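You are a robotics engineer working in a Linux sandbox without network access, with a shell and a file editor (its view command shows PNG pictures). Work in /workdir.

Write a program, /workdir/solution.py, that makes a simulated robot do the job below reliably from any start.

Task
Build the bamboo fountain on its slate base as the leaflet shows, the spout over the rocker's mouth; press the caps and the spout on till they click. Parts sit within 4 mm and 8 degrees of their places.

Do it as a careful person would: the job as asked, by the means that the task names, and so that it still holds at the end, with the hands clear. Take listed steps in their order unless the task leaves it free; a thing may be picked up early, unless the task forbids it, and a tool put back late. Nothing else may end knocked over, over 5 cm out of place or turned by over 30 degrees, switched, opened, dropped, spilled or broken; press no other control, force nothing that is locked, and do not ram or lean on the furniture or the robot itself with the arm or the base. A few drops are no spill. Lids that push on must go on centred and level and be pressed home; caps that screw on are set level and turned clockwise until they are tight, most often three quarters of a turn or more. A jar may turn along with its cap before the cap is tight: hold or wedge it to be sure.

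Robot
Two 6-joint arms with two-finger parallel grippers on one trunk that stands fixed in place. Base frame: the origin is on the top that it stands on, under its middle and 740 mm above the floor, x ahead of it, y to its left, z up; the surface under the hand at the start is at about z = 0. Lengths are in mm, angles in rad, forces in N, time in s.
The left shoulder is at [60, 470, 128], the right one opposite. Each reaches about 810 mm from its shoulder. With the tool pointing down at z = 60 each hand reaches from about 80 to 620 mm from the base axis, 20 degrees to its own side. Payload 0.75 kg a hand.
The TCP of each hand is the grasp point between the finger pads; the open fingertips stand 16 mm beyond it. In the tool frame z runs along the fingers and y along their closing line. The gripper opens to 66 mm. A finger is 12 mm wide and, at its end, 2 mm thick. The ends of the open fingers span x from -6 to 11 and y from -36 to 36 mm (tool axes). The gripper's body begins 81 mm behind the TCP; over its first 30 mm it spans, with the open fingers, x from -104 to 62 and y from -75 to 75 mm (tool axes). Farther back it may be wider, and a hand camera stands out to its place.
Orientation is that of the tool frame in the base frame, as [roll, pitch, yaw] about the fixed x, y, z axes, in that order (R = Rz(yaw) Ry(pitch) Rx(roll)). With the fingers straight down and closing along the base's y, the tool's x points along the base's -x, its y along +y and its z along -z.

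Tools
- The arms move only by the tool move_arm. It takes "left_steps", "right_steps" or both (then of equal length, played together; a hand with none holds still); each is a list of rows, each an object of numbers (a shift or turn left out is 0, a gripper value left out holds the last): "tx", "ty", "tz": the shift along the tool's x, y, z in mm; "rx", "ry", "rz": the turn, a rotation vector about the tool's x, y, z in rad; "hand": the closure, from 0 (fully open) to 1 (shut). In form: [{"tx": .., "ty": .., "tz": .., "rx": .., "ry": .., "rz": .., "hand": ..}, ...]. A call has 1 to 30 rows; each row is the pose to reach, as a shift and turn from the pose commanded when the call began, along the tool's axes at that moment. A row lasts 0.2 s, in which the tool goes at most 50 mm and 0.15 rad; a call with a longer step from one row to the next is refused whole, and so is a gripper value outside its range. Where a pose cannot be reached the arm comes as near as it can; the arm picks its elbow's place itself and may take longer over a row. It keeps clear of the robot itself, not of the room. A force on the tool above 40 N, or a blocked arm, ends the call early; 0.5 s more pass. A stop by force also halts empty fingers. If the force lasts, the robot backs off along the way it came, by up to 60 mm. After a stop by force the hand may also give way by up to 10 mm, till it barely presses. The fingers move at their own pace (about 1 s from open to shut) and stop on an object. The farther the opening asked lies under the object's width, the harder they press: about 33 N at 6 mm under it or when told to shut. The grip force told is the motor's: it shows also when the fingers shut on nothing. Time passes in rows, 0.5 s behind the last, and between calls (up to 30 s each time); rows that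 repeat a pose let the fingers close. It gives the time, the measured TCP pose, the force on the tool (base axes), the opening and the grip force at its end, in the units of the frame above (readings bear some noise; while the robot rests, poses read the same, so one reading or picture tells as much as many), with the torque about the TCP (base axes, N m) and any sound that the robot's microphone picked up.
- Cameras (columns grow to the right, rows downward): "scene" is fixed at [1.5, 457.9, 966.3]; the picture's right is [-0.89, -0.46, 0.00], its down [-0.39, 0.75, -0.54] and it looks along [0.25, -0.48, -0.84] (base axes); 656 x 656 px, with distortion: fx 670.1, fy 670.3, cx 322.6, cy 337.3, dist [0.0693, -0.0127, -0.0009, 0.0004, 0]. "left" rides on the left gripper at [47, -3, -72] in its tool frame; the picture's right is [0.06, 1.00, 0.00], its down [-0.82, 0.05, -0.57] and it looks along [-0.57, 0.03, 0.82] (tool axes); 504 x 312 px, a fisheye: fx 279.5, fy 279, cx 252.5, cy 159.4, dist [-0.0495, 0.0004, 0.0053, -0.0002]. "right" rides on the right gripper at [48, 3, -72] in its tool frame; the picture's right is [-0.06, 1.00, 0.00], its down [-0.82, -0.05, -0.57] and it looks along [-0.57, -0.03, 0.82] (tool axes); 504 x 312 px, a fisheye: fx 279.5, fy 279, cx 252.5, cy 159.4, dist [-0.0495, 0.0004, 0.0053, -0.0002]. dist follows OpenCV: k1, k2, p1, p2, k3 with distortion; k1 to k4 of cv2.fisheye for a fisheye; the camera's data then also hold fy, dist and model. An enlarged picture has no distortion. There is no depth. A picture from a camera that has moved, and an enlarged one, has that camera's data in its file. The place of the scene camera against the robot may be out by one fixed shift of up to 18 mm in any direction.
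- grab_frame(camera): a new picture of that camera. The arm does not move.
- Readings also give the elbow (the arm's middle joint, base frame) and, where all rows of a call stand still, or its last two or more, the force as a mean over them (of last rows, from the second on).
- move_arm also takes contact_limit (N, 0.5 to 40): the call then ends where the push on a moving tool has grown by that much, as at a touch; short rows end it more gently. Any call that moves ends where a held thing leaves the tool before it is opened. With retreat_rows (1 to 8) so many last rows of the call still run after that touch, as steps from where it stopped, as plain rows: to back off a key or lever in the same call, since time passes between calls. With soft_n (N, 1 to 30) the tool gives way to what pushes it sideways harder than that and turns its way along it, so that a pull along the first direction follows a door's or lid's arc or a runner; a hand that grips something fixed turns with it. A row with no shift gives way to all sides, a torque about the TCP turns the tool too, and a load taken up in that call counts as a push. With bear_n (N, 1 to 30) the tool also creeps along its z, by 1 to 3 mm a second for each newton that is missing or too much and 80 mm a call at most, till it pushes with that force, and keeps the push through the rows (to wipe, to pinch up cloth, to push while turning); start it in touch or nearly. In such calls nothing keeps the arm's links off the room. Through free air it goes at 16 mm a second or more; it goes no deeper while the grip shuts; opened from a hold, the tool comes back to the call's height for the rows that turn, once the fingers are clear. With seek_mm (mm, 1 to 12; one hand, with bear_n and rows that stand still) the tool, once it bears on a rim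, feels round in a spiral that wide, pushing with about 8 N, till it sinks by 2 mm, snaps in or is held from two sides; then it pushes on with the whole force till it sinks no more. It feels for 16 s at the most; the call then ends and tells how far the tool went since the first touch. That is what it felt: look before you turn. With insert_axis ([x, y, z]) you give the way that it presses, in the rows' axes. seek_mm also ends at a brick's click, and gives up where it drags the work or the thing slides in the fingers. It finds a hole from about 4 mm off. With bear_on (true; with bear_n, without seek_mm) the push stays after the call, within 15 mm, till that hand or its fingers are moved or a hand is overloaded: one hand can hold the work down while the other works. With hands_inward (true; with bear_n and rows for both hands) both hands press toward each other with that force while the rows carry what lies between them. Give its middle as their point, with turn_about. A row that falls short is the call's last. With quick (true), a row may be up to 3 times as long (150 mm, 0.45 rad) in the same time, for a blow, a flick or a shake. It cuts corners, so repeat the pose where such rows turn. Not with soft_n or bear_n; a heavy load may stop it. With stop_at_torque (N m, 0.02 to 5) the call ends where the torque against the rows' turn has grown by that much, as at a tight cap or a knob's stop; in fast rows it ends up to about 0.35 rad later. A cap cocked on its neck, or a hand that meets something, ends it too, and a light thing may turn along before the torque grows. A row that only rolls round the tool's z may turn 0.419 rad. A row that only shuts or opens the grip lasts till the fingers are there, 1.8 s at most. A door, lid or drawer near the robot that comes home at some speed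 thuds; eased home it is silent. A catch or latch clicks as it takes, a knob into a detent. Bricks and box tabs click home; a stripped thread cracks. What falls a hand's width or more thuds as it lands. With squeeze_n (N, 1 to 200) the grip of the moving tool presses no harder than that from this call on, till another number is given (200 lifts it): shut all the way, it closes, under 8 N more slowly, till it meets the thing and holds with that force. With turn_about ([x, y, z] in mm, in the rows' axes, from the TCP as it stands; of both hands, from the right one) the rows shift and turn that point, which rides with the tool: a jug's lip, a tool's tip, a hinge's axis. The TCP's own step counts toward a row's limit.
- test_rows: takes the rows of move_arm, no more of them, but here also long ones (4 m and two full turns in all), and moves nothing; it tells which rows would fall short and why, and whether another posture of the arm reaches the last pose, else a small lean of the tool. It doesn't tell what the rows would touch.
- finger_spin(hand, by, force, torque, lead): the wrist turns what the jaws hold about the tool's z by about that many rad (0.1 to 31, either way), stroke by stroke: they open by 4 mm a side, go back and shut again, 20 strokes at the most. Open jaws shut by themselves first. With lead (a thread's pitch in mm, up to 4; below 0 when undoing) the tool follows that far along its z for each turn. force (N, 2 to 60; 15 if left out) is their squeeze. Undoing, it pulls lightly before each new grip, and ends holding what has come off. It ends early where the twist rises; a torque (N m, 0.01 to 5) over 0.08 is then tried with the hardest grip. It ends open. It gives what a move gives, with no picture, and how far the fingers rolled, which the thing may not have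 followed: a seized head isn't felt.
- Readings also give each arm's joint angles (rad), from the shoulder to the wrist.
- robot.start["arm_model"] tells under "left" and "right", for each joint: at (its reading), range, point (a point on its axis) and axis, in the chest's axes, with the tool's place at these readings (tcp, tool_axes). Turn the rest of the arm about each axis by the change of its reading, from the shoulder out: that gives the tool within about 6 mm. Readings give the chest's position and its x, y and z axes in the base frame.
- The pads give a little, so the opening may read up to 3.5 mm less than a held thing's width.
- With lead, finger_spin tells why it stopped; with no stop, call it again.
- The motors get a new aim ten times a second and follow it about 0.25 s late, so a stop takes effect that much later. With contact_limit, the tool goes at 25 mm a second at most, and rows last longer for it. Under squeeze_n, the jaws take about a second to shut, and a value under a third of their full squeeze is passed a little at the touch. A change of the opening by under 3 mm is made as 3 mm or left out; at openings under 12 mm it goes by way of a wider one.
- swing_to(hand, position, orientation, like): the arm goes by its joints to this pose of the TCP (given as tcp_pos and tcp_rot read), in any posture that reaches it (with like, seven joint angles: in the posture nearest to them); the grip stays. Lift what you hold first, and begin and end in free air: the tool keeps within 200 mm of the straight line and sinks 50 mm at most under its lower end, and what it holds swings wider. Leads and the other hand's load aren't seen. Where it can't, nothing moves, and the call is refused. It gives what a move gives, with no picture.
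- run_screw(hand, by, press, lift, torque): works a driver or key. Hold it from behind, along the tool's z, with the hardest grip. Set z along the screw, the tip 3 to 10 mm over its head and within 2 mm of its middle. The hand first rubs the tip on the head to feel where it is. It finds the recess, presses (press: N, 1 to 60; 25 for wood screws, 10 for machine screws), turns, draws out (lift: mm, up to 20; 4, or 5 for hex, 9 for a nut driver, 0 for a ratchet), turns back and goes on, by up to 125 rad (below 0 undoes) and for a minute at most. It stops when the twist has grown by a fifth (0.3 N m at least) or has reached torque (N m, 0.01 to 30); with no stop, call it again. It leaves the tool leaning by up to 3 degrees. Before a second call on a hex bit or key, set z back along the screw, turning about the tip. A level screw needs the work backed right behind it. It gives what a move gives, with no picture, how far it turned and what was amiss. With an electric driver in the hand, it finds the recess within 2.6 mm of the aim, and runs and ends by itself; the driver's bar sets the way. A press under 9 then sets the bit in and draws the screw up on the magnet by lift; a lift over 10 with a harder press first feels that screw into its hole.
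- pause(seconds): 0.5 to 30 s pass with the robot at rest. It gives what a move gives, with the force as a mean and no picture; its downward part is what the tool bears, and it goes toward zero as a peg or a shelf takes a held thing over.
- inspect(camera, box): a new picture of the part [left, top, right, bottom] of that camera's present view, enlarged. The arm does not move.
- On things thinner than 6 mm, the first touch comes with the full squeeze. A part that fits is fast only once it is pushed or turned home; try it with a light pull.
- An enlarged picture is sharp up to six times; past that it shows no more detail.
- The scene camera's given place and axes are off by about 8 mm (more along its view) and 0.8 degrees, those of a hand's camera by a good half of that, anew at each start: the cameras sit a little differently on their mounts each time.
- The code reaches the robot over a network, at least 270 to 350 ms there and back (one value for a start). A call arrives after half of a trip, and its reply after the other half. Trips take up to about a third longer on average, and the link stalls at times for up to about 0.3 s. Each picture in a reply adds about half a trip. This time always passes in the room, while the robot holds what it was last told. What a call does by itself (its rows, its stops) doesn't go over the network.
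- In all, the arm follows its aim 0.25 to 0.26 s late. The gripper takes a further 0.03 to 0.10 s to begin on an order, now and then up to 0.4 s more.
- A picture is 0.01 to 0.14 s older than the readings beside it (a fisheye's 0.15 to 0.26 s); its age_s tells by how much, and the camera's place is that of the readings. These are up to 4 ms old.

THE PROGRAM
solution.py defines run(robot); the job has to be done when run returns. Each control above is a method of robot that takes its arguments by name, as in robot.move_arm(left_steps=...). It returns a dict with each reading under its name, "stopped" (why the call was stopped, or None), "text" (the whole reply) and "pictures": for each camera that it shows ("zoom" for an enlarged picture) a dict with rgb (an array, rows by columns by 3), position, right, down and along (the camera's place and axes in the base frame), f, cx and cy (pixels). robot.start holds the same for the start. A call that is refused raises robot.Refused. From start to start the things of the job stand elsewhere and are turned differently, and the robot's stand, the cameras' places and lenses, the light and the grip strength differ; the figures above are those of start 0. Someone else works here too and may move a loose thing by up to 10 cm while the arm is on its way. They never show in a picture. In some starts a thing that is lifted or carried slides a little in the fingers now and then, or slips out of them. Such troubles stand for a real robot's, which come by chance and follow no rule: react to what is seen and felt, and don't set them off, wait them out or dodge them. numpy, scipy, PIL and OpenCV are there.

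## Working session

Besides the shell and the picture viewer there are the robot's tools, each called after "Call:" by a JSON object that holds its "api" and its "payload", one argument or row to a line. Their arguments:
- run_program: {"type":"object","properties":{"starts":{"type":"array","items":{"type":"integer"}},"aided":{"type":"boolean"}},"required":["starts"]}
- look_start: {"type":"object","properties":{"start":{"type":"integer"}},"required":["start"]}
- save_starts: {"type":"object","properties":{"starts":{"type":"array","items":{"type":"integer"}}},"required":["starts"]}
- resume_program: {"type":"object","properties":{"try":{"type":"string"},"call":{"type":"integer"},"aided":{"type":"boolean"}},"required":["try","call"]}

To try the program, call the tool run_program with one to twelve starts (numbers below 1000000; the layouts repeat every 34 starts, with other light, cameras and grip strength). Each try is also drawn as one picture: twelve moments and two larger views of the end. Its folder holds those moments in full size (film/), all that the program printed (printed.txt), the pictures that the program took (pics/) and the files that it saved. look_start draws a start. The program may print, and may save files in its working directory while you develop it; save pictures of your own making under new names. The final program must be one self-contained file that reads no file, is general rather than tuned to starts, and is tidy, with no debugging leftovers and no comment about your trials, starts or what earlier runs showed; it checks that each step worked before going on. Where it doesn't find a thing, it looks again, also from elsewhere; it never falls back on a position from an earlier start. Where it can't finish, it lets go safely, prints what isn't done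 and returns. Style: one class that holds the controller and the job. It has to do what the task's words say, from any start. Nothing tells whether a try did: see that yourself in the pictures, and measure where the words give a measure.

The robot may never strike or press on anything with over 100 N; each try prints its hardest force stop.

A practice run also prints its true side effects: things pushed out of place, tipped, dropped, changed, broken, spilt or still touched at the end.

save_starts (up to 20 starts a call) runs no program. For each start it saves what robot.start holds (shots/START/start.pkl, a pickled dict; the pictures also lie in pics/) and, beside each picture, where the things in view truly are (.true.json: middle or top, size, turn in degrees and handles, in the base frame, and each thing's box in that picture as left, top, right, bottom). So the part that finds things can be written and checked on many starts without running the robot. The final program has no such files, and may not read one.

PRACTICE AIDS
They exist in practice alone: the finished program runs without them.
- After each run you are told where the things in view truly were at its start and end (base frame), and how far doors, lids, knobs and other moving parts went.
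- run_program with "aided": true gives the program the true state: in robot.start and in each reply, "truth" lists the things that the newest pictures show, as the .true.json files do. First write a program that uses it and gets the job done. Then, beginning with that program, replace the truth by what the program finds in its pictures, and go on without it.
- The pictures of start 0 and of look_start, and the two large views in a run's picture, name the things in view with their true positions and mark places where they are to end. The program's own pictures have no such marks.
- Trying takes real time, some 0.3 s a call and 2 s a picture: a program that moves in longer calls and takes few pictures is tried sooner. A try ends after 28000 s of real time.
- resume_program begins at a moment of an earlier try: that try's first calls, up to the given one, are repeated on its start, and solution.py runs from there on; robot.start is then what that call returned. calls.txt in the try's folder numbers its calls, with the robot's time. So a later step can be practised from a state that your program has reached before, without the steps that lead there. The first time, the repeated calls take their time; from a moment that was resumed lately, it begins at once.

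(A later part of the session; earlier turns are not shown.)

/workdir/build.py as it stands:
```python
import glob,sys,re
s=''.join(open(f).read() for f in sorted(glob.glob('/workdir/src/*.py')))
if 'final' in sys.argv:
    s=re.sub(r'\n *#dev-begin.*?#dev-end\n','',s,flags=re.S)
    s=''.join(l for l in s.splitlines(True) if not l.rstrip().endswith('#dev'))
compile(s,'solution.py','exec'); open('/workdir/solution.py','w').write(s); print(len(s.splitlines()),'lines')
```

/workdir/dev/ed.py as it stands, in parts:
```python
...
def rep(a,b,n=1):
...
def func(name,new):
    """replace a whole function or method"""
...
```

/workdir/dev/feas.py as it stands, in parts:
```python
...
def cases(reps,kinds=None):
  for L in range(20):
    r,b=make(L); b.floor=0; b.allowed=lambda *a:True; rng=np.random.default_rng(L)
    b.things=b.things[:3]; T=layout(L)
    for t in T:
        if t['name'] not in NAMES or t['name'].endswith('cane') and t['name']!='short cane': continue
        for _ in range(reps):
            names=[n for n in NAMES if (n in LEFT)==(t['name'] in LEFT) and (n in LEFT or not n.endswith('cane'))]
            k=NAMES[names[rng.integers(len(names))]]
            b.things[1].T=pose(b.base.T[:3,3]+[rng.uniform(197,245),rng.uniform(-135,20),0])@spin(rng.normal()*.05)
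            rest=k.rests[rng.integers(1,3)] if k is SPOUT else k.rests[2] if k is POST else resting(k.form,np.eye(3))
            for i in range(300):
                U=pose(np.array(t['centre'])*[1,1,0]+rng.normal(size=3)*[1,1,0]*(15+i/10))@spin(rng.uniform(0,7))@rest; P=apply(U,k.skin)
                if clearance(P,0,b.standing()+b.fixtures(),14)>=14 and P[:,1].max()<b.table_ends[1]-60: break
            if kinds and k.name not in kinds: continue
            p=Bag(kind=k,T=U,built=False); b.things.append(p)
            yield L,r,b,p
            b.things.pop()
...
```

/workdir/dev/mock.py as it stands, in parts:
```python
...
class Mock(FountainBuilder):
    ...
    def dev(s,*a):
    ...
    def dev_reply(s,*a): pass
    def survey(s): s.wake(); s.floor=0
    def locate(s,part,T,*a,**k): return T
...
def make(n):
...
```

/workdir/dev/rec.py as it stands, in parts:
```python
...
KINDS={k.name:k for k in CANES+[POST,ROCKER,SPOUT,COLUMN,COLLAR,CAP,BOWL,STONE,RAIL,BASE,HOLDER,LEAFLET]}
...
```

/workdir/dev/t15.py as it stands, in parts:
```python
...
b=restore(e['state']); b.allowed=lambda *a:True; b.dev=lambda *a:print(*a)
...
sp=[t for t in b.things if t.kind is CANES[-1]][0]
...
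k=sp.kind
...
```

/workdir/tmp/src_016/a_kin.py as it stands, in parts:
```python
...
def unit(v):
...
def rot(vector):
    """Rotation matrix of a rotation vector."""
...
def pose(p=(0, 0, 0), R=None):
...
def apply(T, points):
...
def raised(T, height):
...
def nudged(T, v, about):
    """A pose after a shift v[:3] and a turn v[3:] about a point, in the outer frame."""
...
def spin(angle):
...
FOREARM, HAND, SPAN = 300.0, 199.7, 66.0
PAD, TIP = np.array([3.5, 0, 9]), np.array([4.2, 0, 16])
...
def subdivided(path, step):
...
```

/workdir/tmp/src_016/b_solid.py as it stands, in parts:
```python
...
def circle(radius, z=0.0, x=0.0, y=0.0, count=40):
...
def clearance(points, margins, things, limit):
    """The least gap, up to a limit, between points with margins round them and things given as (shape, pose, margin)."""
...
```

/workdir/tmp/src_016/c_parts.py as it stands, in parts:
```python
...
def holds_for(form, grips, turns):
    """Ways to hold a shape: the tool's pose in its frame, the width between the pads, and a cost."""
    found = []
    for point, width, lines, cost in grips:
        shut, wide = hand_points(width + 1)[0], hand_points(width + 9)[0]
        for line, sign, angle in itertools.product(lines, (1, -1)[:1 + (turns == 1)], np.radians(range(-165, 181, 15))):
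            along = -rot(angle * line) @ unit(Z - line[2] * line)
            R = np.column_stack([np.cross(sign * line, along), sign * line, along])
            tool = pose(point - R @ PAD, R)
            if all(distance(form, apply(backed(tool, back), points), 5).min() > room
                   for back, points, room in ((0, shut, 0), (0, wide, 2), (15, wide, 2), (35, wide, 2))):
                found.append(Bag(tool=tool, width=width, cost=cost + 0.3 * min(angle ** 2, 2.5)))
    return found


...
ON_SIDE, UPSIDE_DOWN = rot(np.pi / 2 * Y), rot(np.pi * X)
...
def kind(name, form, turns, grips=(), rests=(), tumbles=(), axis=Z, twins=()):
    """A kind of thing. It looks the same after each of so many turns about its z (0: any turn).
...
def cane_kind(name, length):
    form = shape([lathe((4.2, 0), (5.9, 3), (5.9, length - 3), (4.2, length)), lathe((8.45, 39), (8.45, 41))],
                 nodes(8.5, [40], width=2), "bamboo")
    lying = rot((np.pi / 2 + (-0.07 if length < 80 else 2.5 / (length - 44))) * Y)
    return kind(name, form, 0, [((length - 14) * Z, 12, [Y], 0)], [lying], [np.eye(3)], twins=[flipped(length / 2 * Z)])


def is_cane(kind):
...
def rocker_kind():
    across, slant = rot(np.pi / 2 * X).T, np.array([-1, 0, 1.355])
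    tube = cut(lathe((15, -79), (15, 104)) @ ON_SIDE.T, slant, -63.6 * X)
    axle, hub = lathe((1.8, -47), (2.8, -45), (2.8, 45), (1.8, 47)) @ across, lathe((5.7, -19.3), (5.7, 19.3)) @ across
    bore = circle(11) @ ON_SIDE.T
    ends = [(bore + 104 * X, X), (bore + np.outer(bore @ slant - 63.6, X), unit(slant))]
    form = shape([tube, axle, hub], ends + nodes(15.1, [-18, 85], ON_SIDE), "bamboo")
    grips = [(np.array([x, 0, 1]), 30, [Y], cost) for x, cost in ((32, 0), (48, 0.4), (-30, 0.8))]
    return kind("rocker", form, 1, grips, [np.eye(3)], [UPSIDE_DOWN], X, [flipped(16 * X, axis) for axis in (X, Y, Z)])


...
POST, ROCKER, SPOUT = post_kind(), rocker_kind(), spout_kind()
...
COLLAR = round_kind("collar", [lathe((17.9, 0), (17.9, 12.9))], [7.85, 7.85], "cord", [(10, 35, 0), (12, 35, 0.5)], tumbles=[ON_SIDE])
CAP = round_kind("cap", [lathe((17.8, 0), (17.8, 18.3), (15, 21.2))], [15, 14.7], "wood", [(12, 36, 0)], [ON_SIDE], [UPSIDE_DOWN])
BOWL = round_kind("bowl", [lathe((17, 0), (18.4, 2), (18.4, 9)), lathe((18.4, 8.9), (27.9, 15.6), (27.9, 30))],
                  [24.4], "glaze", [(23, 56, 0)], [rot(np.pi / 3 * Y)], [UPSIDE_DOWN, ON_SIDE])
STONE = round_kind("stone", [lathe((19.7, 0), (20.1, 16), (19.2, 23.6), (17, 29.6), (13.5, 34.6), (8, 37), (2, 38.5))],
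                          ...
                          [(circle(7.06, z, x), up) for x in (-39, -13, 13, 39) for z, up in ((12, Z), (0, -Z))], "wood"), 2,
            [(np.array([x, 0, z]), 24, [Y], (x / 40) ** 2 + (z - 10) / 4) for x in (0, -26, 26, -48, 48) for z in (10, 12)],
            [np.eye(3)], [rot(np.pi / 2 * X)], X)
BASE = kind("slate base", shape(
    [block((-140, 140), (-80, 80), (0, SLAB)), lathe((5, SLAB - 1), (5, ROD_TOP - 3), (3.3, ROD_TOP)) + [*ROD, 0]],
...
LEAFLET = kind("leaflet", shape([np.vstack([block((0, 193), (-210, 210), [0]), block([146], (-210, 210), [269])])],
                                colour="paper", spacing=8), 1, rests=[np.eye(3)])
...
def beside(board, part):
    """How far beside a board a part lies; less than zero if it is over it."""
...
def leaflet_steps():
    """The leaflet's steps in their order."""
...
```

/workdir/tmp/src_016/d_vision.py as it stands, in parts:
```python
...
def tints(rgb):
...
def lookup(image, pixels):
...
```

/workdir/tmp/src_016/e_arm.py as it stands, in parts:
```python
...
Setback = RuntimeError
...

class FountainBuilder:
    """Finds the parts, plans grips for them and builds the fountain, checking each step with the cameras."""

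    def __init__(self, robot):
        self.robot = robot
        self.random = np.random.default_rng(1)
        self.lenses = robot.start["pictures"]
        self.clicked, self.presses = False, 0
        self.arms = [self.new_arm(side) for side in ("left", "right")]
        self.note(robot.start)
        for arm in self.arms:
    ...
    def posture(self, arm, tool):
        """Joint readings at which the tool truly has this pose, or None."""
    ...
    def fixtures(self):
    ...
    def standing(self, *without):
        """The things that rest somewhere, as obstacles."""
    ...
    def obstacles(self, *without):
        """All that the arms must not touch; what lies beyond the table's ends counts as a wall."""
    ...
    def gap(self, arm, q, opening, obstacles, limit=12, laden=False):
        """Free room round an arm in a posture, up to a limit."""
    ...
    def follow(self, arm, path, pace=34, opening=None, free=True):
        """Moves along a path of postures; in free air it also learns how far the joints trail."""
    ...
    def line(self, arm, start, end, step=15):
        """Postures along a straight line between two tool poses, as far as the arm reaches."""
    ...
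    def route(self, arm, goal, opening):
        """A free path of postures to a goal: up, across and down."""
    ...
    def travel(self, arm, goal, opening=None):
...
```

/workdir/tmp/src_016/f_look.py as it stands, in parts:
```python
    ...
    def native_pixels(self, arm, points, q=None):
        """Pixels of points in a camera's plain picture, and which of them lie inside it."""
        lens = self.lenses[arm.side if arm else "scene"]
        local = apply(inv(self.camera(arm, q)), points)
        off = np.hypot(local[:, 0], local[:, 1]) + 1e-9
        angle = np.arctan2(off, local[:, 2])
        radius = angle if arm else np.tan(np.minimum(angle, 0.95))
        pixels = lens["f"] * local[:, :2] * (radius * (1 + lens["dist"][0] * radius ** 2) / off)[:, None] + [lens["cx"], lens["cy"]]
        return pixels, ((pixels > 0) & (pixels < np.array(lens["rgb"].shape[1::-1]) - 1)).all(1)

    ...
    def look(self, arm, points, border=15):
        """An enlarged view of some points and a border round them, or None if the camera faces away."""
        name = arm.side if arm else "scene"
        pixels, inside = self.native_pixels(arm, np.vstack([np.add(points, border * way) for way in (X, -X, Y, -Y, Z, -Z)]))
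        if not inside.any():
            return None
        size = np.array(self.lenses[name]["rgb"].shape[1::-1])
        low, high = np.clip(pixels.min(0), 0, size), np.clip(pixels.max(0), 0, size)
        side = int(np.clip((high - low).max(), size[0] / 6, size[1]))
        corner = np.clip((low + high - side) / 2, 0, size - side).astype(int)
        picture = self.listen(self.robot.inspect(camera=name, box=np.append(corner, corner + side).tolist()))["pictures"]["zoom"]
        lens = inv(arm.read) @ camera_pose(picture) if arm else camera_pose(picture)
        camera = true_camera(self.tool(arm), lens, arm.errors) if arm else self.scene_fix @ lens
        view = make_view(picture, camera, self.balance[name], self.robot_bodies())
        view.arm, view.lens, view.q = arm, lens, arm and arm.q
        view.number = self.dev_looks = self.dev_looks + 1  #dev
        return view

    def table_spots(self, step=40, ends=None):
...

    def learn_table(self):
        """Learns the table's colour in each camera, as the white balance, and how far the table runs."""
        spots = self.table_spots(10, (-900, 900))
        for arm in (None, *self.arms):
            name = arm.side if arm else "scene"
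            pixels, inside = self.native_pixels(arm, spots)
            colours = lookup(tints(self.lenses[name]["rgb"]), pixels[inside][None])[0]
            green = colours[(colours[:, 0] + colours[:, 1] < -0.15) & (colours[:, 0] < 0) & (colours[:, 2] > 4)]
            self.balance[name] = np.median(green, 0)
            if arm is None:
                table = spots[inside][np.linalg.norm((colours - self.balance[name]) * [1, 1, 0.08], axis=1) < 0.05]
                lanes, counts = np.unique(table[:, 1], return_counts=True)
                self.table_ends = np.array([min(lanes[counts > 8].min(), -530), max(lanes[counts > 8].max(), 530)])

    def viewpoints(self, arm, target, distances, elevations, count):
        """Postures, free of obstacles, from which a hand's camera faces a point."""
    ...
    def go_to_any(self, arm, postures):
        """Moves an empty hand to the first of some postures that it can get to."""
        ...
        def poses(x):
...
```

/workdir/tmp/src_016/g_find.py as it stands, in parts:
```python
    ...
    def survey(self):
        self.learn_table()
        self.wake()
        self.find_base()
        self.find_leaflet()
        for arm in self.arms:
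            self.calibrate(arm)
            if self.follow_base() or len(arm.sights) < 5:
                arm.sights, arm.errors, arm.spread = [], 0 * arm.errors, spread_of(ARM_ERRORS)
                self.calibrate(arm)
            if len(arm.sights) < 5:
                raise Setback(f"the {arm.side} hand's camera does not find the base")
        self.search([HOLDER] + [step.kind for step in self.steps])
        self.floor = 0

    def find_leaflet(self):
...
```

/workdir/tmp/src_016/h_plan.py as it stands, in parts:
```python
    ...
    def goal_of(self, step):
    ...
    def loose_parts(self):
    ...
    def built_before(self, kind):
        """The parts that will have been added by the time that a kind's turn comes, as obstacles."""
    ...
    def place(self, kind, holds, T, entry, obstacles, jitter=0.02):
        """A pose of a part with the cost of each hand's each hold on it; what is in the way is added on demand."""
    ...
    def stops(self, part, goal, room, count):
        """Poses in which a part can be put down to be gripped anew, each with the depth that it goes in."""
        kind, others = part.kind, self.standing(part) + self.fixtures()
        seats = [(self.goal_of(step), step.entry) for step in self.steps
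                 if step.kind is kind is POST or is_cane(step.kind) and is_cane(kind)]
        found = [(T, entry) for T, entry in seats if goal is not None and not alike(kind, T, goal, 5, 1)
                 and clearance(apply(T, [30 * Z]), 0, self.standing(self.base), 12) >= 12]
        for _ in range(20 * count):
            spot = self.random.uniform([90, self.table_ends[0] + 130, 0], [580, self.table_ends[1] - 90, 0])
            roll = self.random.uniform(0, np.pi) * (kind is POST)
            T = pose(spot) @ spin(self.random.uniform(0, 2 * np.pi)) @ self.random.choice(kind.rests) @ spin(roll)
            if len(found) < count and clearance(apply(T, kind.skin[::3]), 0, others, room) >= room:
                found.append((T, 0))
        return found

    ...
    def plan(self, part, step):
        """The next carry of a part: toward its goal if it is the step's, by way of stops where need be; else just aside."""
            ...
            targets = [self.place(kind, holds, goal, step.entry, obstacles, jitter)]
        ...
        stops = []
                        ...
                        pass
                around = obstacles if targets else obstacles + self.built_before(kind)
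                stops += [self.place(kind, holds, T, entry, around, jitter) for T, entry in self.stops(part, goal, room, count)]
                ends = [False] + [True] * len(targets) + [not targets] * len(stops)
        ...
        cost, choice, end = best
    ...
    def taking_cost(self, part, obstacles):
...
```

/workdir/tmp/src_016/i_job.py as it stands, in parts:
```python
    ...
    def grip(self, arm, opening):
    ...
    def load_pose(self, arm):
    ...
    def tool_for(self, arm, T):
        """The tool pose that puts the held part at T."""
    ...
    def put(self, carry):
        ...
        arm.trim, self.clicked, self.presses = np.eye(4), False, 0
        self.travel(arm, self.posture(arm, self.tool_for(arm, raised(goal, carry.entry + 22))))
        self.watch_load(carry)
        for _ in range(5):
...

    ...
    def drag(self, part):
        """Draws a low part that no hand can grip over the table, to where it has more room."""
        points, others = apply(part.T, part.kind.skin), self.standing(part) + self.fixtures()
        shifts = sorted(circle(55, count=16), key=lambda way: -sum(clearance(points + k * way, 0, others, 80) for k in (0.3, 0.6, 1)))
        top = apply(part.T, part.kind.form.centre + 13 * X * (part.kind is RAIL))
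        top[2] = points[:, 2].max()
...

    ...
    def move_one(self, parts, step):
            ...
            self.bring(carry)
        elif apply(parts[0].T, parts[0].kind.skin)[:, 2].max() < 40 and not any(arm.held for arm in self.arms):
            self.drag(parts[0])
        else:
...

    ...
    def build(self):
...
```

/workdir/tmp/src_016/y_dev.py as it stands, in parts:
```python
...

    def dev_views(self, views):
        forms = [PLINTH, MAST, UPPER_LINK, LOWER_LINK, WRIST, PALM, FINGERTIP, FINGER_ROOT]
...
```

```bash
cd /workdir/dev && cat >> t15.py <<'EOF'
pl=b.place(k,k.holds,sp.T,15,b.obstacles(sp))
names=[t.kind.name for t in b.things if t is not sp]+['pl','pl','mast','w','w','floor']
for c in np.argsort(pl.best)[:11]:
    arm,hold=b.arms[c//len(pl.holds)],pl.holds[c%len(pl.holds)]
    tool=pl.poses[pl.costs[c].argmin()]@hold.tool; q=b.posture(arm,tool)
    g=[] if q is None else [(n,round(float(b.gap(arm,q,30,[o],5)),1)) for n,o in zip(names,b.obstacles(sp))]
    print(arm.side,pl.best[c].round(2),apply(tool,PAD).round(1),tool[:3,2].round(2),tool[:3,1].round(2),[k for k in g if k[1]<3])
EOF
OMP_NUM_THREADS=1 python t15.py | tail -11
```

```text
left 0.25 [332.5 417.4   7.9] [-0.44  0.06 -0.9 ] [ 0.14  0.99 -0.  ] [('floor', -1.4)]
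left 0.28 [332.5 417.4   7.9] [-0.19  0.03 -0.98] [ 0.14  0.99 -0.  ] [('floor', -1.2)]
left 0.29 [332.5 417.4   7.9] [-0.65  0.09 -0.75] [ 0.14  0.99 -0.  ] [('floor', -1.2)]
left 0.38 [332.5 417.4   7.9] [ 0.06 -0.01 -1.  ] [ 0.14  0.99 -0.  ] [('floor', -0.9)]
left 0.44 [332.5 417.4   7.9] [ 0.32 -0.04 -0.95] [ 0.14  0.99 -0.  ] [('floor', -1.9)]
left 1.24 [332.5 417.4   7.9] [ 0.03 -0.26 -0.96] [-0.15 -0.95  0.26] [('w', 1.0), ('floor', -4.5)]
left 1.28 [332.5 417.4   7.9] [ 0.35  0.2  -0.91] [-0.12 -0.96 -0.26] [('floor', -5.0)]
left 1.28 [332.5 417.4   7.9] [-0.23 -0.22 -0.95] [-0.15 -0.95  0.26] [('floor', -5.1)]
left 1.49 [332.5 417.4   7.9] [-0.47 -0.16 -0.87] [-0.15 -0.95  0.26] [('floor', -5.7)]
left 1.7 [332.5 417.4   7.9] [-0.68 -0.09 -0.73] [-0.15 -0.95  0.26] [('floor', -5.8)]
left 2.04 [332.5 417.4   7.9] [ 0.58  0.15 -0.8 ] [-0.12 -0.96 -0.26] [('slate base', -16.0), ('leaflet', -16.0), ('column', -16.0), ('rocker', -16.0), ('post', -16.0), ('post', -16.0), ('stone', -16.0), ('spout', -16.0), ('bowl', -16.0), ('cap', -16.0), ('collar', -16.0), ('rail', -16.0), ('cap', -16.0), ('holder', -16.0), ('longest cane', -16.0), ('long cane', -16.0), ('medium cane', -16.0), ('pl', -16.0), ('pl', -16.0), ('mast', -16.0), ('w', -16.0), ('w', -16.0), ('floor', -16.0)]
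```

```bash
cd /workdir/dev && cat > e30.py <<'EOF'
from ed import *
rep('''            along = -rot(angle * line) @ unit(Z - line[2] * line)
''','''            along = -rot(angle * line) @ (unit(Z - line[2] * line) if abs(line[2]) < 1 else Y)
''')
rep('''    return kind("rocker", form, 1, grips, [np.eye(3)], [UPSIDE_DOWN], X,''','''    return kind("rocker", form, 1, grips, [np.eye(3), ON_SIDE], [UPSIDE_DOWN], X,''')
rep('''"wood", [(12, 36, 0)], [ON_SIDE], [UPSIDE_DOWN])''','''"wood",
                 [(12, 36, 0), (7, 36, 1)], [ON_SIDE], [UPSIDE_DOWN])''')
rep('''[(23, 56, 0)], [rot(np.pi / 3 * Y)], [UPSIDE_DOWN, ON_SIDE])''','''[(23, 56, 0), (18, 56, 0.8), (3, 37, 1)], [ON_SIDE], [UPSIDE_DOWN, rot(0.96 * Y)])''')
rep('''            [(np.array([x, 0, z]), 24, [Y], (x / 40) ** 2 + (z - 10) / 4) for x in (0, -26, 26, -48, 48) for z in (10, 12)],
            [np.eye(3)], [rot(np.pi / 2 * X)], X)''','''            [(np.array([x, 0, z]), 24, [Y], (x / 40) ** 2 + (z - 10) / 4) for x in (0, -26, 26, -48, 48) for z in (10, 12)]
            + [(np.array([x, 0, 6]), 12, [Z, -Z], 1) for x in (-26, 26)],
            [np.eye(3), ON_SIDE], [rot(np.pi / 2 * X)], X)''')
rep('''        self.floor = 0
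''','''        self.floor = -2
''')
rep('''                around = obstacles if targets else obstacles + self.built_before(kind)
''','''                around = [(form, T, margin + 2) for form, T, margin in obstacles + ([] if targets else self.built_before(kind))]
''')
EOF
python e30.py; sed -i 's/s.wake(); s.floor=0/s.wake(); s.floor=-2/' mock.py; sed -i 's/b.floor=0/b.floor=-2/' feas.py
cat > chain.py <<'EOF'
"""chain.py reps [kinds]: planner on each kind x attitude x random place, the fountain built up to that step"""
from mock import *
reps=int(sys.argv[1]); names=[a for a in sys.argv[2:] if a in KINDS]
seed=int(([a[1:] for a in sys.argv if a[0]=='@']+[0])[0])
for index in (0,3,4,5,6,7,8,10,11,13,14):
  kind=leaflet_steps()[index].kind
  if names and kind.name not in names: continue
  for ai,rest in enumerate(kind.rests+kind.tumbles):
    if is_cane(kind) and ai or kind is POST and 0<ai<4: continue
    out=[]; t0=time.time()
    for rep_ in range(reps):
        rng=np.random.default_rng([index,ai,rep_,seed]); L=rng.integers(20); r,b=make(L); b.floor=-2; b.allowed=lambda *a:True; b.dev=lambda *a:None
        for s in b.steps[:index]:
            s.part=[p for p in b.loose_parts() if p.kind is s.kind][0]; s.part.built=True; s.part.T=b.goal_of(s)
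        step=b.steps[index]; p=[p for p in b.loose_parts() if p.kind is kind][0]
        while 1:
            U=pose([rng.uniform(130,560),b.base.T[1,3]+rng.uniform(-450,450),0])@spin(rng.uniform(0,7))@rest@spin(rng.uniform(0,4)*(kind is POST))
            if clearance(apply(U,kind.skin),0,b.standing(p)+b.fixtures(),1)>=1: break
        p.T=U; res='L'; path=[apply(U,kind.form.centre).round().tolist()]
        for n in range(1,9):
            c=b.plan(p,step)
            if not c: res='G' if np.isinf(b.taking_cost(p,b.obstacles(p))) else 'C'; res+=str(n); break
            if c.final: res=str(n); break
            p.T=c.end if c.entry else nudged(c.end,rng.normal(size=6)*[3,3,.5,.01,.01,.04],apply(c.end,kind.form.centre))
            path.append(apply(p.T,kind.form.centre).round().tolist())
        out.append(res)
        if not res.isdigit(): out[-1]+='(L%d %s base gap %.0f)'%(L,path[-1],beside(b.base,p))
    print(kind.name,len(kind.holds),rest[2,:3].round(1),' '.join(out),'%.1fs'%((time.time()-t0)/reps),flush=True)
EOF
time OMP_NUM_THREADS=1 python chain.py 6
```

```text
short cane 19 [-1.   0.   0.1] 1 1 1 2 1 1 0.3s
longest cane 21 [-1.  0. -0.] G1(L16 [434.0, -83.0, 8.0] base gap 5) G1(L5 [182.0, 213.0, 8.0] base gap 30) G1(L19 [331.0, -164.0, 8.0] base gap 57) G1(L5 [455.0, 464.0, 8.0] base gap 236) G1(L11 [133.0, -154.0, 8.0] base gap 81) G1(L14 [375.0, -152.0, 8.0] base gap 13) 1.4s
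rail 291 [0. 0. 1.] 1 1 1 1 1 1 0.0s
rail 291 [-1.  0.  0.] 2 2 1 1 2 1 1.8s
rail 291 [0. 1. 0.] 2 2 2 2 2 2 3.3s
column 45 [0. 0. 1.] 1 1 1 1 1 1 0.1s
column 45 [-1.  0.  0.] 1 1 1 1 1 1 0.2s
collar 48 [0. 0. 1.] 2 1 1 2 1 1 0.7s
collar 48 [-1.  0.  0.] 1 1 1 1 1 1 0.3s
stone 24 [0. 0. 1.] 1 1 1 1 1 1 0.1s
stone 24 [-1.  0.  0.] 1 1 1 1 2 1 0.2s
stone 24 [ 0.  0. -1.] 2 2 2 2 2 2 1.2s
bowl 50 [0. 0. 1.] 1 1 1 1 1 1 0.2s
bowl 50 [-1.  0.  0.] 2 1 1 2 1 1 0.8s
bowl 50 [ 0.  0. -1.] 2 2 2 2 2 2 2.1s
bowl 50 [-0.8  0.   0.6] 1 G1(L2 [469.0, 48.0, 23.0] base gap 13) 1 1 2 1 0.9s
post 576 [-1.  0.  0.] 1 1 1 1 2 1 1.3s
post 576 [0. 0. 1.] 1 1 1 1 1 1 0.2s
post 576 [ 0.  0. -1.] 2 2 2 2 2 2 9.5s
rocker 110 [0. 0. 1.] 1 2 1 1 1 1 0.3s
rocker 110 [-1.  0.  0.] 1 1 1 1 2 2 0.9s
rocker 110 [ 0.  0. -1.] 2 2 2 2 2 2 1.6s
cap 48 [0. 0. 1.] 1 1 1 1 1 1 0.1s
cap 48 [-1.  0.  0.] 1 G1(L3 [486.0, -3.0, 18.0] base gap 44) 1 1 1 2 1.2s
cap 48 [ 0.  0. -1.] 2 2 2 2 2 2 2.8s
spout 466 [0. 0. 1.] 1 2 1 1 1 1 0.6s
spout 466 [1.  0.2 0. ] 1 2 1 2 1 2 1.4s
spout 466 [-1.   0.2  0. ] 2 2 2 1 2 2 2.3s
spout 466 [ 0.  0. -1.] 2 C1(L10 [294.0, -181.0, 22.0] base gap 94) 2 2 2 2 3.4s
real	3m57.181s
user	3m56.773s
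sys	0m0.183s
```

```bash
cd /workdir/dev && cat > e31.py <<'EOF'
from ed import *
rep('''    return kind(name, form, 0, [((length - 14) * Z, 12, [Y], 0)], [lying],''','''    grips = [(np.array([x, 0, z]), 12, [Y], cost) for x, z, cost in ((0, length - 14, 0), (3, length - 14, 0.4), (3, 22, 1.2))]
    return kind(name, form, 0, grips, [lying],''')
EOF
python e31.py; sed -i 's/for index in (0,3,4/for index in (0,1,2,3,4/' chain.py
time OMP_NUM_THREADS=1 python chain.py 20 "longest cane" "long cane" "medium cane" "short cane" cap bowl
```

```text
short cane 59 [-1.   0.   0.1] 1 1 1 2 1 1 1 1 1 2 1 1 2 1 2 1 1 1 C1(L9 [489.0, -11.0, 8.0] base gap 32) 2 0.6s
medium cane 69 [-1.   0.  -0.1] 1 1 1 2 2 2 2 2 1 1 1 2 2 2 2 2 2 1 1 1 1.5s
long cane 62 [-1.  0. -0.] C1(L16 [418.0, -39.0, 8.0] base gap 19) 1 1 2 2 1 1 1 1 1 1 1 1 1 2 1 C1(L8 [394.0, -134.0, 8.0] base gap 115) 1 2 C1(L16 [248.0, -205.0, 8.0] base gap 87) 6.1s
longest cane 61 [-1.  0. -0.] G1(L16 [434.0, -83.0, 8.0] base gap 5) 1 1 C1(L5 [455.0, 464.0, 8.0] base gap 236) 1 1 C1(L0 [509.0, -356.0, 8.0] base gap 66) 1 1 C1(L8 [286.0, -181.0, 8.0] base gap 118) C1(L6 [349.0, -352.0, 8.0] base gap 168) 1 C1(L11 [483.0, 330.0, 8.0] base gap 58) 1 C1(L18 [523.0, 192.0, 8.0] base gap 127) 1 1 1 C1(L18 [229.0, -271.0, 8.0] base gap 108) 1 11.9s
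bowl 50 [0. 0. 1.] 1 1 1 1 1 1 1 1 1 1 1 1 1 1 1 1 1 1 1 1 0.2s
bowl 50 [-1.  0.  0.] 2 1 1 2 1 1 1 1 1 1 1 1 1 G1(L9 [472.0, 4.0, 28.0] base gap 23) 2 2 1 2 1 2 0.9s
bowl 50 [ 0.  0. -1.] 2 2 2 2 2 2 2 2 2 2 2 2 2 2 2 2 2 2 2 2 1.9s
bowl 50 [-0.8  0.   0.6] 1 G1(L2 [469.0, 48.0, 23.0] base gap 13) 1 1 2 1 1 1 1 1 1 1 2 1 1 1 1 1 1 1 0.4s
cap 48 [0. 0. 1.] 1 1 1 1 1 1 1 1 1 1 1 1 1 1 1 1 1 1 1 1 0.1s
cap 48 [-1.  0.  0.] 1 G1(L3 [486.0, -3.0, 18.0] base gap 44) 1 1 1 2 1 1 1 1 2 1 1 1 1 1 1 1 1 1 0.5s
cap 48 [ 0.  0. -1.] 2 2 2 2 2 2 2 2 2 G1(L8 [149.0, 375.0, 11.0] base gap 104) 2 2 2 2 2 2 2 2 2 2 2.4s
real	8m50.064s
user	8m49.466s
sys	0m0.241s
```

```bash
cd /workdir/dev && cat > e32.py <<'EOF'
from ed import *
rep('''    grips = [(np.array([x, 0, z]), 12, [Y], cost) for x, z, cost in ((0, length - 14, 0), (3, length - 14, 0.4), (3, 22, 1.2))]
''','''    grips = [((length - 14) * Z, 12, [Y], 0), (22 * Z, 12, [Y], 1.2)]
''')
rep('''        self.floor = -2
''','''        self.floor = -4  # a grip that would graze the table is made that much higher
''')
EOF
python e32.py; sed -i 's/floor=-2/floor=-4/' chain.py mock.py feas.py
time OMP_NUM_THREADS=1 timeout 560 python chain.py 20 "longest cane" "long cane" "medium cane" "short cane"
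```

```text
short cane 41 [-1.   0.   0.1] 1 1 1 2 1 1 1 1 1 2 1 1 2 1 1 1 1 1 2 2 0.4s
medium cane 46 [-1.   0.  -0.1] 1 C1(L19 [428.0, -141.0, 8.0] base gap 40) 1 C1(L19 [381.0, 419.0, 8.0] base gap 182) C1(L3 [458.0, -412.0, 8.0] base gap 261) 2 1 C1(L1 [154.0, -302.0, 8.0] base gap 201) 1 1 1 C1(L15 [135.0, 206.0, 8.0] base gap 58) 2 C1(L15 [464.0, 222.0, 8.0] base gap 66) C1(L12 [457.0, -80.0, 8.0] base gap 21) 2 C1(L7 [514.0, -245.0, 8.0] base gap 59) 1 1 1 6.8s
long cane 41 [-1.  0. -0.] 2 1 1 2 2 1 1 1 1 1 1 1 1 1 2 1 2 1 2 2 1.1s
longest cane 41 [-1.  0. -0.] C1(L16 [434.0, -83.0, 8.0] base gap 5) 1 1 1 1 1 C1(L0 [509.0, -356.0, 8.0] base gap 66) 1 1 C1(L8 [286.0, -181.0, 8.0] base gap 118) 1 1 C1(L11 [483.0, 330.0, 8.0] base gap 58) 1 C1(L18 [523.0, 192.0, 8.0] base gap 127) 1 1 1 C1(L18 [229.0, -271.0, 8.0] base gap 108) 1 6.4s
real	4m55.869s
user	4m55.547s
sys	0m0.142s
```

```bash
cd /workdir/dev && sed -i 's/self.floor = -4 /self.floor = -6 /' ../src/g_find.py; sed -i 's/floor=-4/floor=-6/' chain.py mock.py feas.py
time OMP_NUM_THREADS=1 timeout 560 python chain.py 20 "longest cane" "medium cane"
```

```text
medium cane 46 [-1.   0.  -0.1] 1 1 1 1 2 2 1 2 1 1 1 2 1 2 2 2 2 1 1 1 0.8s
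longest cane 41 [-1.  0. -0.] 2 1 1 1 1 1 2 1 1 1 1 1 2 1 1 1 1 1 2 1 0.6s
real	0m29.907s
user	0m29.754s
sys	0m0.097s
```

```bash
cd /workdir/dev && cat > e33.py <<'EOF'
from ed import *
func('learn_table','''
    def table_colours(self, arm, picture):
        """The spots at the table's height that lie in a camera's plain picture, and their colours."""
        spots = self.table_spots(10, (-900, 900))
        pixels, inside = self.native_pixels(arm, spots)
        return spots[inside], lookup(tints(picture["rgb"]), pixels[inside][None])[0]

    def learn_balance(self, arm):
        """Takes the table's green as a camera's white balance."""
        colours = self.table_colours(arm, self.lenses[camera_name(arm)])[1]
        green = colours[(colours[:, 0] + colours[:, 1] < -0.15) & (colours[:, 0] < 0) & (colours[:, 2] > 4)]
        self.balance[camera_name(arm)] = np.median(green, 0)

    def extend_table(self, arm, picture):
        """Moves the table's known ends out as far as a plain picture shows its green."""
        spots, colours = self.table_colours(arm, picture)
        green = np.linalg.norm((colours - self.balance[camera_name(arm)]) * [1, 1, 0.08], axis=1) < 0.05
        lanes, counts = np.unique(spots[green, 1], return_counts=True)
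        lanes = [*lanes[counts > 8], *self.table_ends]
        self.table_ends = np.array([min(lanes), max(lanes)])
        self.dev("table", camera_name(arm), self.table_ends)  #dev

    def find_table_end(self, arm):
        """Looks at the table's end beside an arm, since the scene camera may not show it."""
        end = np.array([330, self.table_ends[int(arm.side == "left")], 0])
        if self.go_to_any(arm, self.viewpoints(arm, end, (330, 500), (0.7, 1.3), 6)):
            self.extend_table(arm, self.robot.grab_frame(camera=arm.side)["pictures"][arm.side])
''')
rep('''        self.learn_table()
''','''        for arm in (None, *self.arms):
            self.learn_balance(arm)
        self.extend_table(None, self.lenses["scene"])
''')
rep('''                raise Setback(f"the {arm.side} hand's camera does not find the base")
''','''                raise Setback(f"the {arm.side} hand's camera does not find the base")
            self.find_table_end(arm)
''')
rep('''        lens = self.lenses[arm.side if arm else "scene"]
''','''        lens = self.lenses[camera_name(arm)]
''')
rep('''        name = arm.side if arm else "scene"
''','''        name = camera_name(arm)
''')
rep('''

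class FountainBuilder:''','''

def camera_name(arm):
    return arm.side if arm else "scene"


class FountainBuilder:''')
rep('''        points, others = apply(part.T, part.kind.skin), self.standing(part) + self.fixtures()
        shifts = sorted(circle(55, count=16), key=lambda way: -sum(clearance(points + k * way, 0, others, 80) for k in (0.3, 0.6, 1)))
''','''        points, obstacles = apply(part.T, part.kind.skin), self.obstacles(part)

        def cost(way):
            gaps = [clearance(points + share * way, 0, obstacles[:-1], 80) for share in (0.3, 0.6, 1)]
            return 40 * min(self.taking_cost(Bag(kind=part.kind, T=pose(way) @ part.T), obstacles), 5) - sum(gaps) - 50 * min(*gaps, 0)

        shifts = sorted(circle(55, count=16), key=cost)
''')
rep('''[:, 2].max() < 40 and not''','''[:, 2].max() < 60 and not''')
EOF
python e33.py; time OMP_NUM_THREADS=1 timeout 575 python mock.py 20 34 odd
```

```text
20 ok 27s 0 (0.4, 'collar', 'lower/sink/follow') odd post [0.7 0.7 0. ]; odd cap [0. 0. 1.]; short cane left [512. 126.  6.] cost 3.92; post left [563. 307. 14.] cost 4.86
21 ok 25s 1 (-0.5, 'rail', 'lower/sink/follow') odd post [0.7 0.7 0. ]; odd short cane [0. 0. 1.]; odd collar [-1. 0. 0.]; post left [542. 685. 14.] cost 4.6; spout left [ 166. -147.  15.] cost 6.54
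22 ok 17s 1 (-8.4, 'spout', 'go_to_any/travel/follow') odd post [-1. 0. 0.]; odd post [-0.7 0.7 0. ]
23 ok 19s 0 (-3.6, 'rail', 'lower/sink/follow') odd rail [0. 1. 0.]; rail left [308. 489. 54.] cost 5.21
24 ok 25s 0 (-5.6, 'spout', 'let_go/withdraw/follow') post right [ 253. -395.  14.] cost 7.15
25 ok 28s 3 (0.4, 'collar', 'lower/sink/follow') odd post [0.7 0.7 0. ]; odd spout [ 0. 0. -1.]; odd short cane [0. 0. 1.]; post left [ 145. -263.  14.] cost 4.95; spout left [ 278. -209.  15.] cost 7.39
26 ok 22s 0 (0.4, 'collar', 'lower/sink/follow') odd cap [ 0. 0. -1.]; odd collar [-1. 0. 0.]; rail left [141. 55.  0.] cost 2.57; cap right [ 285. -414.  18.] cost 4.78
27 ok 28s 1 (-3.0, 'post', 'lower/sink/follow') odd rail [0. 0. 1.]; odd bowl [0. 0. 1.]; post left [583. 288. 14.] cost 0.83; rail left [186. -3.  0.] cost 2.57; post left [120. 269. 14.] cost 6.13
28 ok 33s 3 (0.3, 'collar', 'lower/sink/follow') collar right [ 184. -115.  0.] cost 2.64; post left final cost 4.09
29 ok 30s 3 (-3.0, 'post', 'lower/sink/follow') odd column [-1. 0. 0.]; post left [113. 276. 14.] cost 5.59; post left [ 155. -181.  14.] cost 5.15
30 ok 27s 0 (-0.6, 'rail', 'lower/sink/follow') odd short cane [-1.  0.  0.1]; post left [564. 364. 14.] cost 6.9; spout left [ 84. -115.  15.] cost 6.97
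31 ok 31s 0 (-0.6, 'rail', 'lower/sink/follow') odd stone [0. 0. 1.]; odd cap [-1. 0. 0.]; post left [314. 75.  7.] cost 5.01; post left [140.  6. 14.] cost 4.46
32 ok 20s 2 (-0.5, 'rail', 'lower/sink/follow') odd post [-0. 1. 0.]; odd cap [-1. 0. 0.]; cap left [ 95. 174. 18.] cost 4.22
33 ok 24s 0 (-3.6, 'rail', 'lower/sink/follow') odd rail [-1. 0. 0.]; odd cap [0. 0. 1.]; rail left [122. 274. 54.] cost 3.84
real	5m57.546s
user	5m57.297s
sys	0m0.166s
```

```bash
cd /workdir/dev && cat > e34.py <<'EOF'
from ed import *
rep('''[580, self.table_ends[1] - 90, 0])''','''[580, self.table_ends[1] - 130, 0])''')
rep('''        self.travel(arm, self.posture(arm, self.tool_for(arm, raised(goal, carry.entry + 22))))
''','''        self.dev_drop(arm, self.posture(arm, self.tool_for(arm, raised(goal, carry.entry + 22))))  #dev
        self.travel(arm, self.posture(arm, self.tool_for(arm, raised(goal, carry.entry + 22))))
''')
rep('''    def dev_views(self, views):''','''    dev_drops = None

    def dev_drop(self, arm, goal):
        if "truth" not in self.robot.start or goal is None:
            return
        rng = np.random.default_rng(int(abs(np.sum(self.lenses["scene"]["position"])) * 10) + self.dev_count * (self.dev_drops is not None))
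        if self.dev_drops is None:
            self.dev_drops = set(rng.choice(15, 4, replace=False).tolist())
        index = [s.part is None for s in self.steps].index(True)
        if index in self.dev_drops:
            self.dev_drops.remove(index)
            path = subdivided([arm.q, *self.route(arm, goal, arm.opening)], 20)
            self.follow(arm, path[1:max(2, int(len(path) * rng.uniform(0.1, 0.8)))])
            self.dev("NOTE DROP", arm.held.kind.name, self.load_pose(arm)[:3, 3].round())
            self.grip(arm, min(arm.opening + 12, SPAN))
            self.grip(arm, 0)

    def dev_views(self, views):''')
EOF
python e34.py; cd ..; python build.py; grep -hE -B3 -A1 "slipped" runs/01[3-6]*/log.txt | grep -E "gripped|slipped|FIND" | cut -c1-150
```

```text
2224 lines
```

```bash
cd /workdir/dev && cat > t16.py <<'EOF'
from mock import *
import io,contextlib
for n in (22,24):
    r,b=make(n); og=b.gap; W=[]
    def gap(arm,q,op,obs,limit=12,laden=False):
        g=og(arm,q,op,obs,limit,laden)
        if sys._getframe(1).f_code.co_name=='move_arm' and -40<g<-3:
            W.append((round(g,1),round(og(arm,q,op,[],5),1),[(t.kind.name) for t in b.things if og(arm,q,op,[(t.kind.form,t.T,12*(t.kind is LEAFLET))],5)<-3][:2],q.round(2),b.tool(arm,q)[:3,3].round()))
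        return g
    b.gap=gap
    with contextlib.redirect_stdout(io.StringIO()): b.build()
    print(n,r.worst); [print(w) for w in W[:8]]
EOF
OMP_NUM_THREADS=1 python t16.py
```

```text
22 (-3.6, 'rail', 'lower/sink/follow')
(np.float64(-3.6), 5, ['longest cane'], array([-0.78,  0.63,  1.32, -0.44,  0.85,  1.02]), array([412.,   3.,  66.]))
(np.float64(-3.6), 5, ['longest cane'], array([-0.78,  0.63,  1.32, -0.44,  0.85,  1.02]), array([412.,   3.,  66.]))
(np.float64(-3.6), 5, ['longest cane'], array([-0.78,  0.63,  1.32, -0.44,  0.85,  1.02]), array([412.,   3.,  65.]))
(np.float64(-3.6), 5, ['longest cane'], array([-0.78,  0.63,  1.32, -0.44,  0.85,  1.02]), array([412.,   3.,  65.]))
24 (-3.6, 'rail', 'lower/sink/follow')
(np.float64(-3.6), 5, ['longest cane'], array([-0.9 ,  0.78,  1.05, -0.39,  0.98,  0.87]), array([412., -47.,  66.]))
(np.float64(-3.6), 5, ['longest cane'], array([-0.9 ,  0.78,  1.05, -0.39,  0.98,  0.87]), array([412., -47.,  66.]))
(np.float64(-3.6), 5, ['longest cane'], array([-0.9 ,  0.78,  1.05, -0.39,  0.98,  0.87]), array([412., -47.,  65.]))
(np.float64(-3.6), 5, ['longest cane'], array([-0.9 ,  0.78,  1.05, -0.39,  0.98,  0.87]), array([412., -47.,  65.]))
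```

```bash
cd /workdir/dev && sed -i 's/self.table_ends\[1\] - 130, 0/self.table_ends[1] - 90, 0/' ../src/h_plan.py && sed 's/^from mock/import sys; sys.argv.append("odd")\nfrom mock/' t16.py > t16b.py && OMP_NUM_THREADS=1 python t16b.py; sed -i 's/self.table_ends\[1\] - 90, 0/self.table_ends[1] - 130, 0/' ../src/h_plan.py; cd ..; python build.py
```

```text
22 (-8.4, 'spout', 'go_to_any/travel/follow')
(np.float64(-3.8), np.float64(-3.8), ['slate base', 'leaflet'], array([-0.09,  0.56,  1.33,  1.23,  1.7 ,  2.76]), array([ 537., -326.,  211.]))
(np.float64(-5.9), np.float64(-5.9), ['slate base', 'leaflet'], array([-0.11,  0.56,  1.31,  1.22,  1.72,  2.76]), array([ 539., -335.,  213.]))
(np.float64(-6.9), np.float64(-6.9), ['slate base', 'leaflet'], array([-0.12,  0.57,  1.3 ,  1.22,  1.73,  2.77]), array([ 539., -339.,  214.]))
(np.float64(-6.9), np.float64(-6.9), ['slate base', 'leaflet'], array([-0.12,  0.57,  1.3 ,  1.22,  1.73,  2.77]), array([ 539., -339.,  214.]))
(np.float64(-6.9), np.float64(-6.9), ['slate base', 'leaflet'], array([-0.12,  0.57,  1.3 ,  1.22,  1.73,  2.77]), array([ 539., -339.,  214.]))
(np.float64(-6.9), np.float64(-6.9), ['slate base', 'leaflet'], array([-0.12,  0.57,  1.3 ,  1.22,  1.73,  2.77]), array([ 539., -339.,  214.]))
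(np.float64(-6.7), np.float64(-6.7), ['slate base', 'leaflet'], array([-0.12,  0.56,  1.28,  1.23,  1.74,  2.8 ]), array([ 539., -339.,  225.]))
(np.float64(-7.8), np.float64(-7.8), ['slate base', 'leaflet'], array([-0.12,  0.53,  1.25,  1.22,  1.75,  2.84]), array([ 537., -338.,  241.]))
24 (-5.6, 'spout', 'let_go/withdraw/follow')
(np.float64(-3.7), 5, ['longest cane'], array([-0.9 ,  0.78,  1.05, -0.39,  0.98,  0.87]), array([412., -47.,  66.]))
(np.float64(-3.7), 5, ['longest cane'], array([-0.9 ,  0.78,  1.05, -0.39,  0.98,  0.87]), array([412., -47.,  66.]))
(np.float64(-3.7), 5, ['longest cane'], array([-0.9 ,  0.78,  1.05, -0.39,  0.98,  0.87]), array([412., -47.,  65.]))
(np.float64(-3.7), 5, ['longest cane'], array([-0.9 ,  0.78,  1.05, -0.39,  0.98,  0.87]), array([412., -47.,  65.]))
(np.float64(-4.4), np.float64(-4.4), ['slate base', 'leaflet'], array([-0.14,  0.77,  0.57,  0.88,  2.1 , -1.82]), array([ 552., -385.,  209.]))
(np.float64(-5.6), np.float64(-5.6), ['slate base', 'leaflet'], array([-0.14,  0.78,  0.54,  0.88,  2.12, -1.81]), array([ 553., -388.,  210.]))
(np.float64(-5.6), np.float64(-5.6), ['slate base', 'leaflet'], array([-0.14,  0.78,  0.54,  0.88,  2.12, -1.81]), array([ 553., -388.,  210.]))
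(np.float64(-5.6), np.float64(-5.6), ['slate base', 'leaflet'], array([-0.14,  0.78,  0.54,  0.88,  2.12, -1.81]), array([ 553., -388.,  210.]))
2224 lines
```

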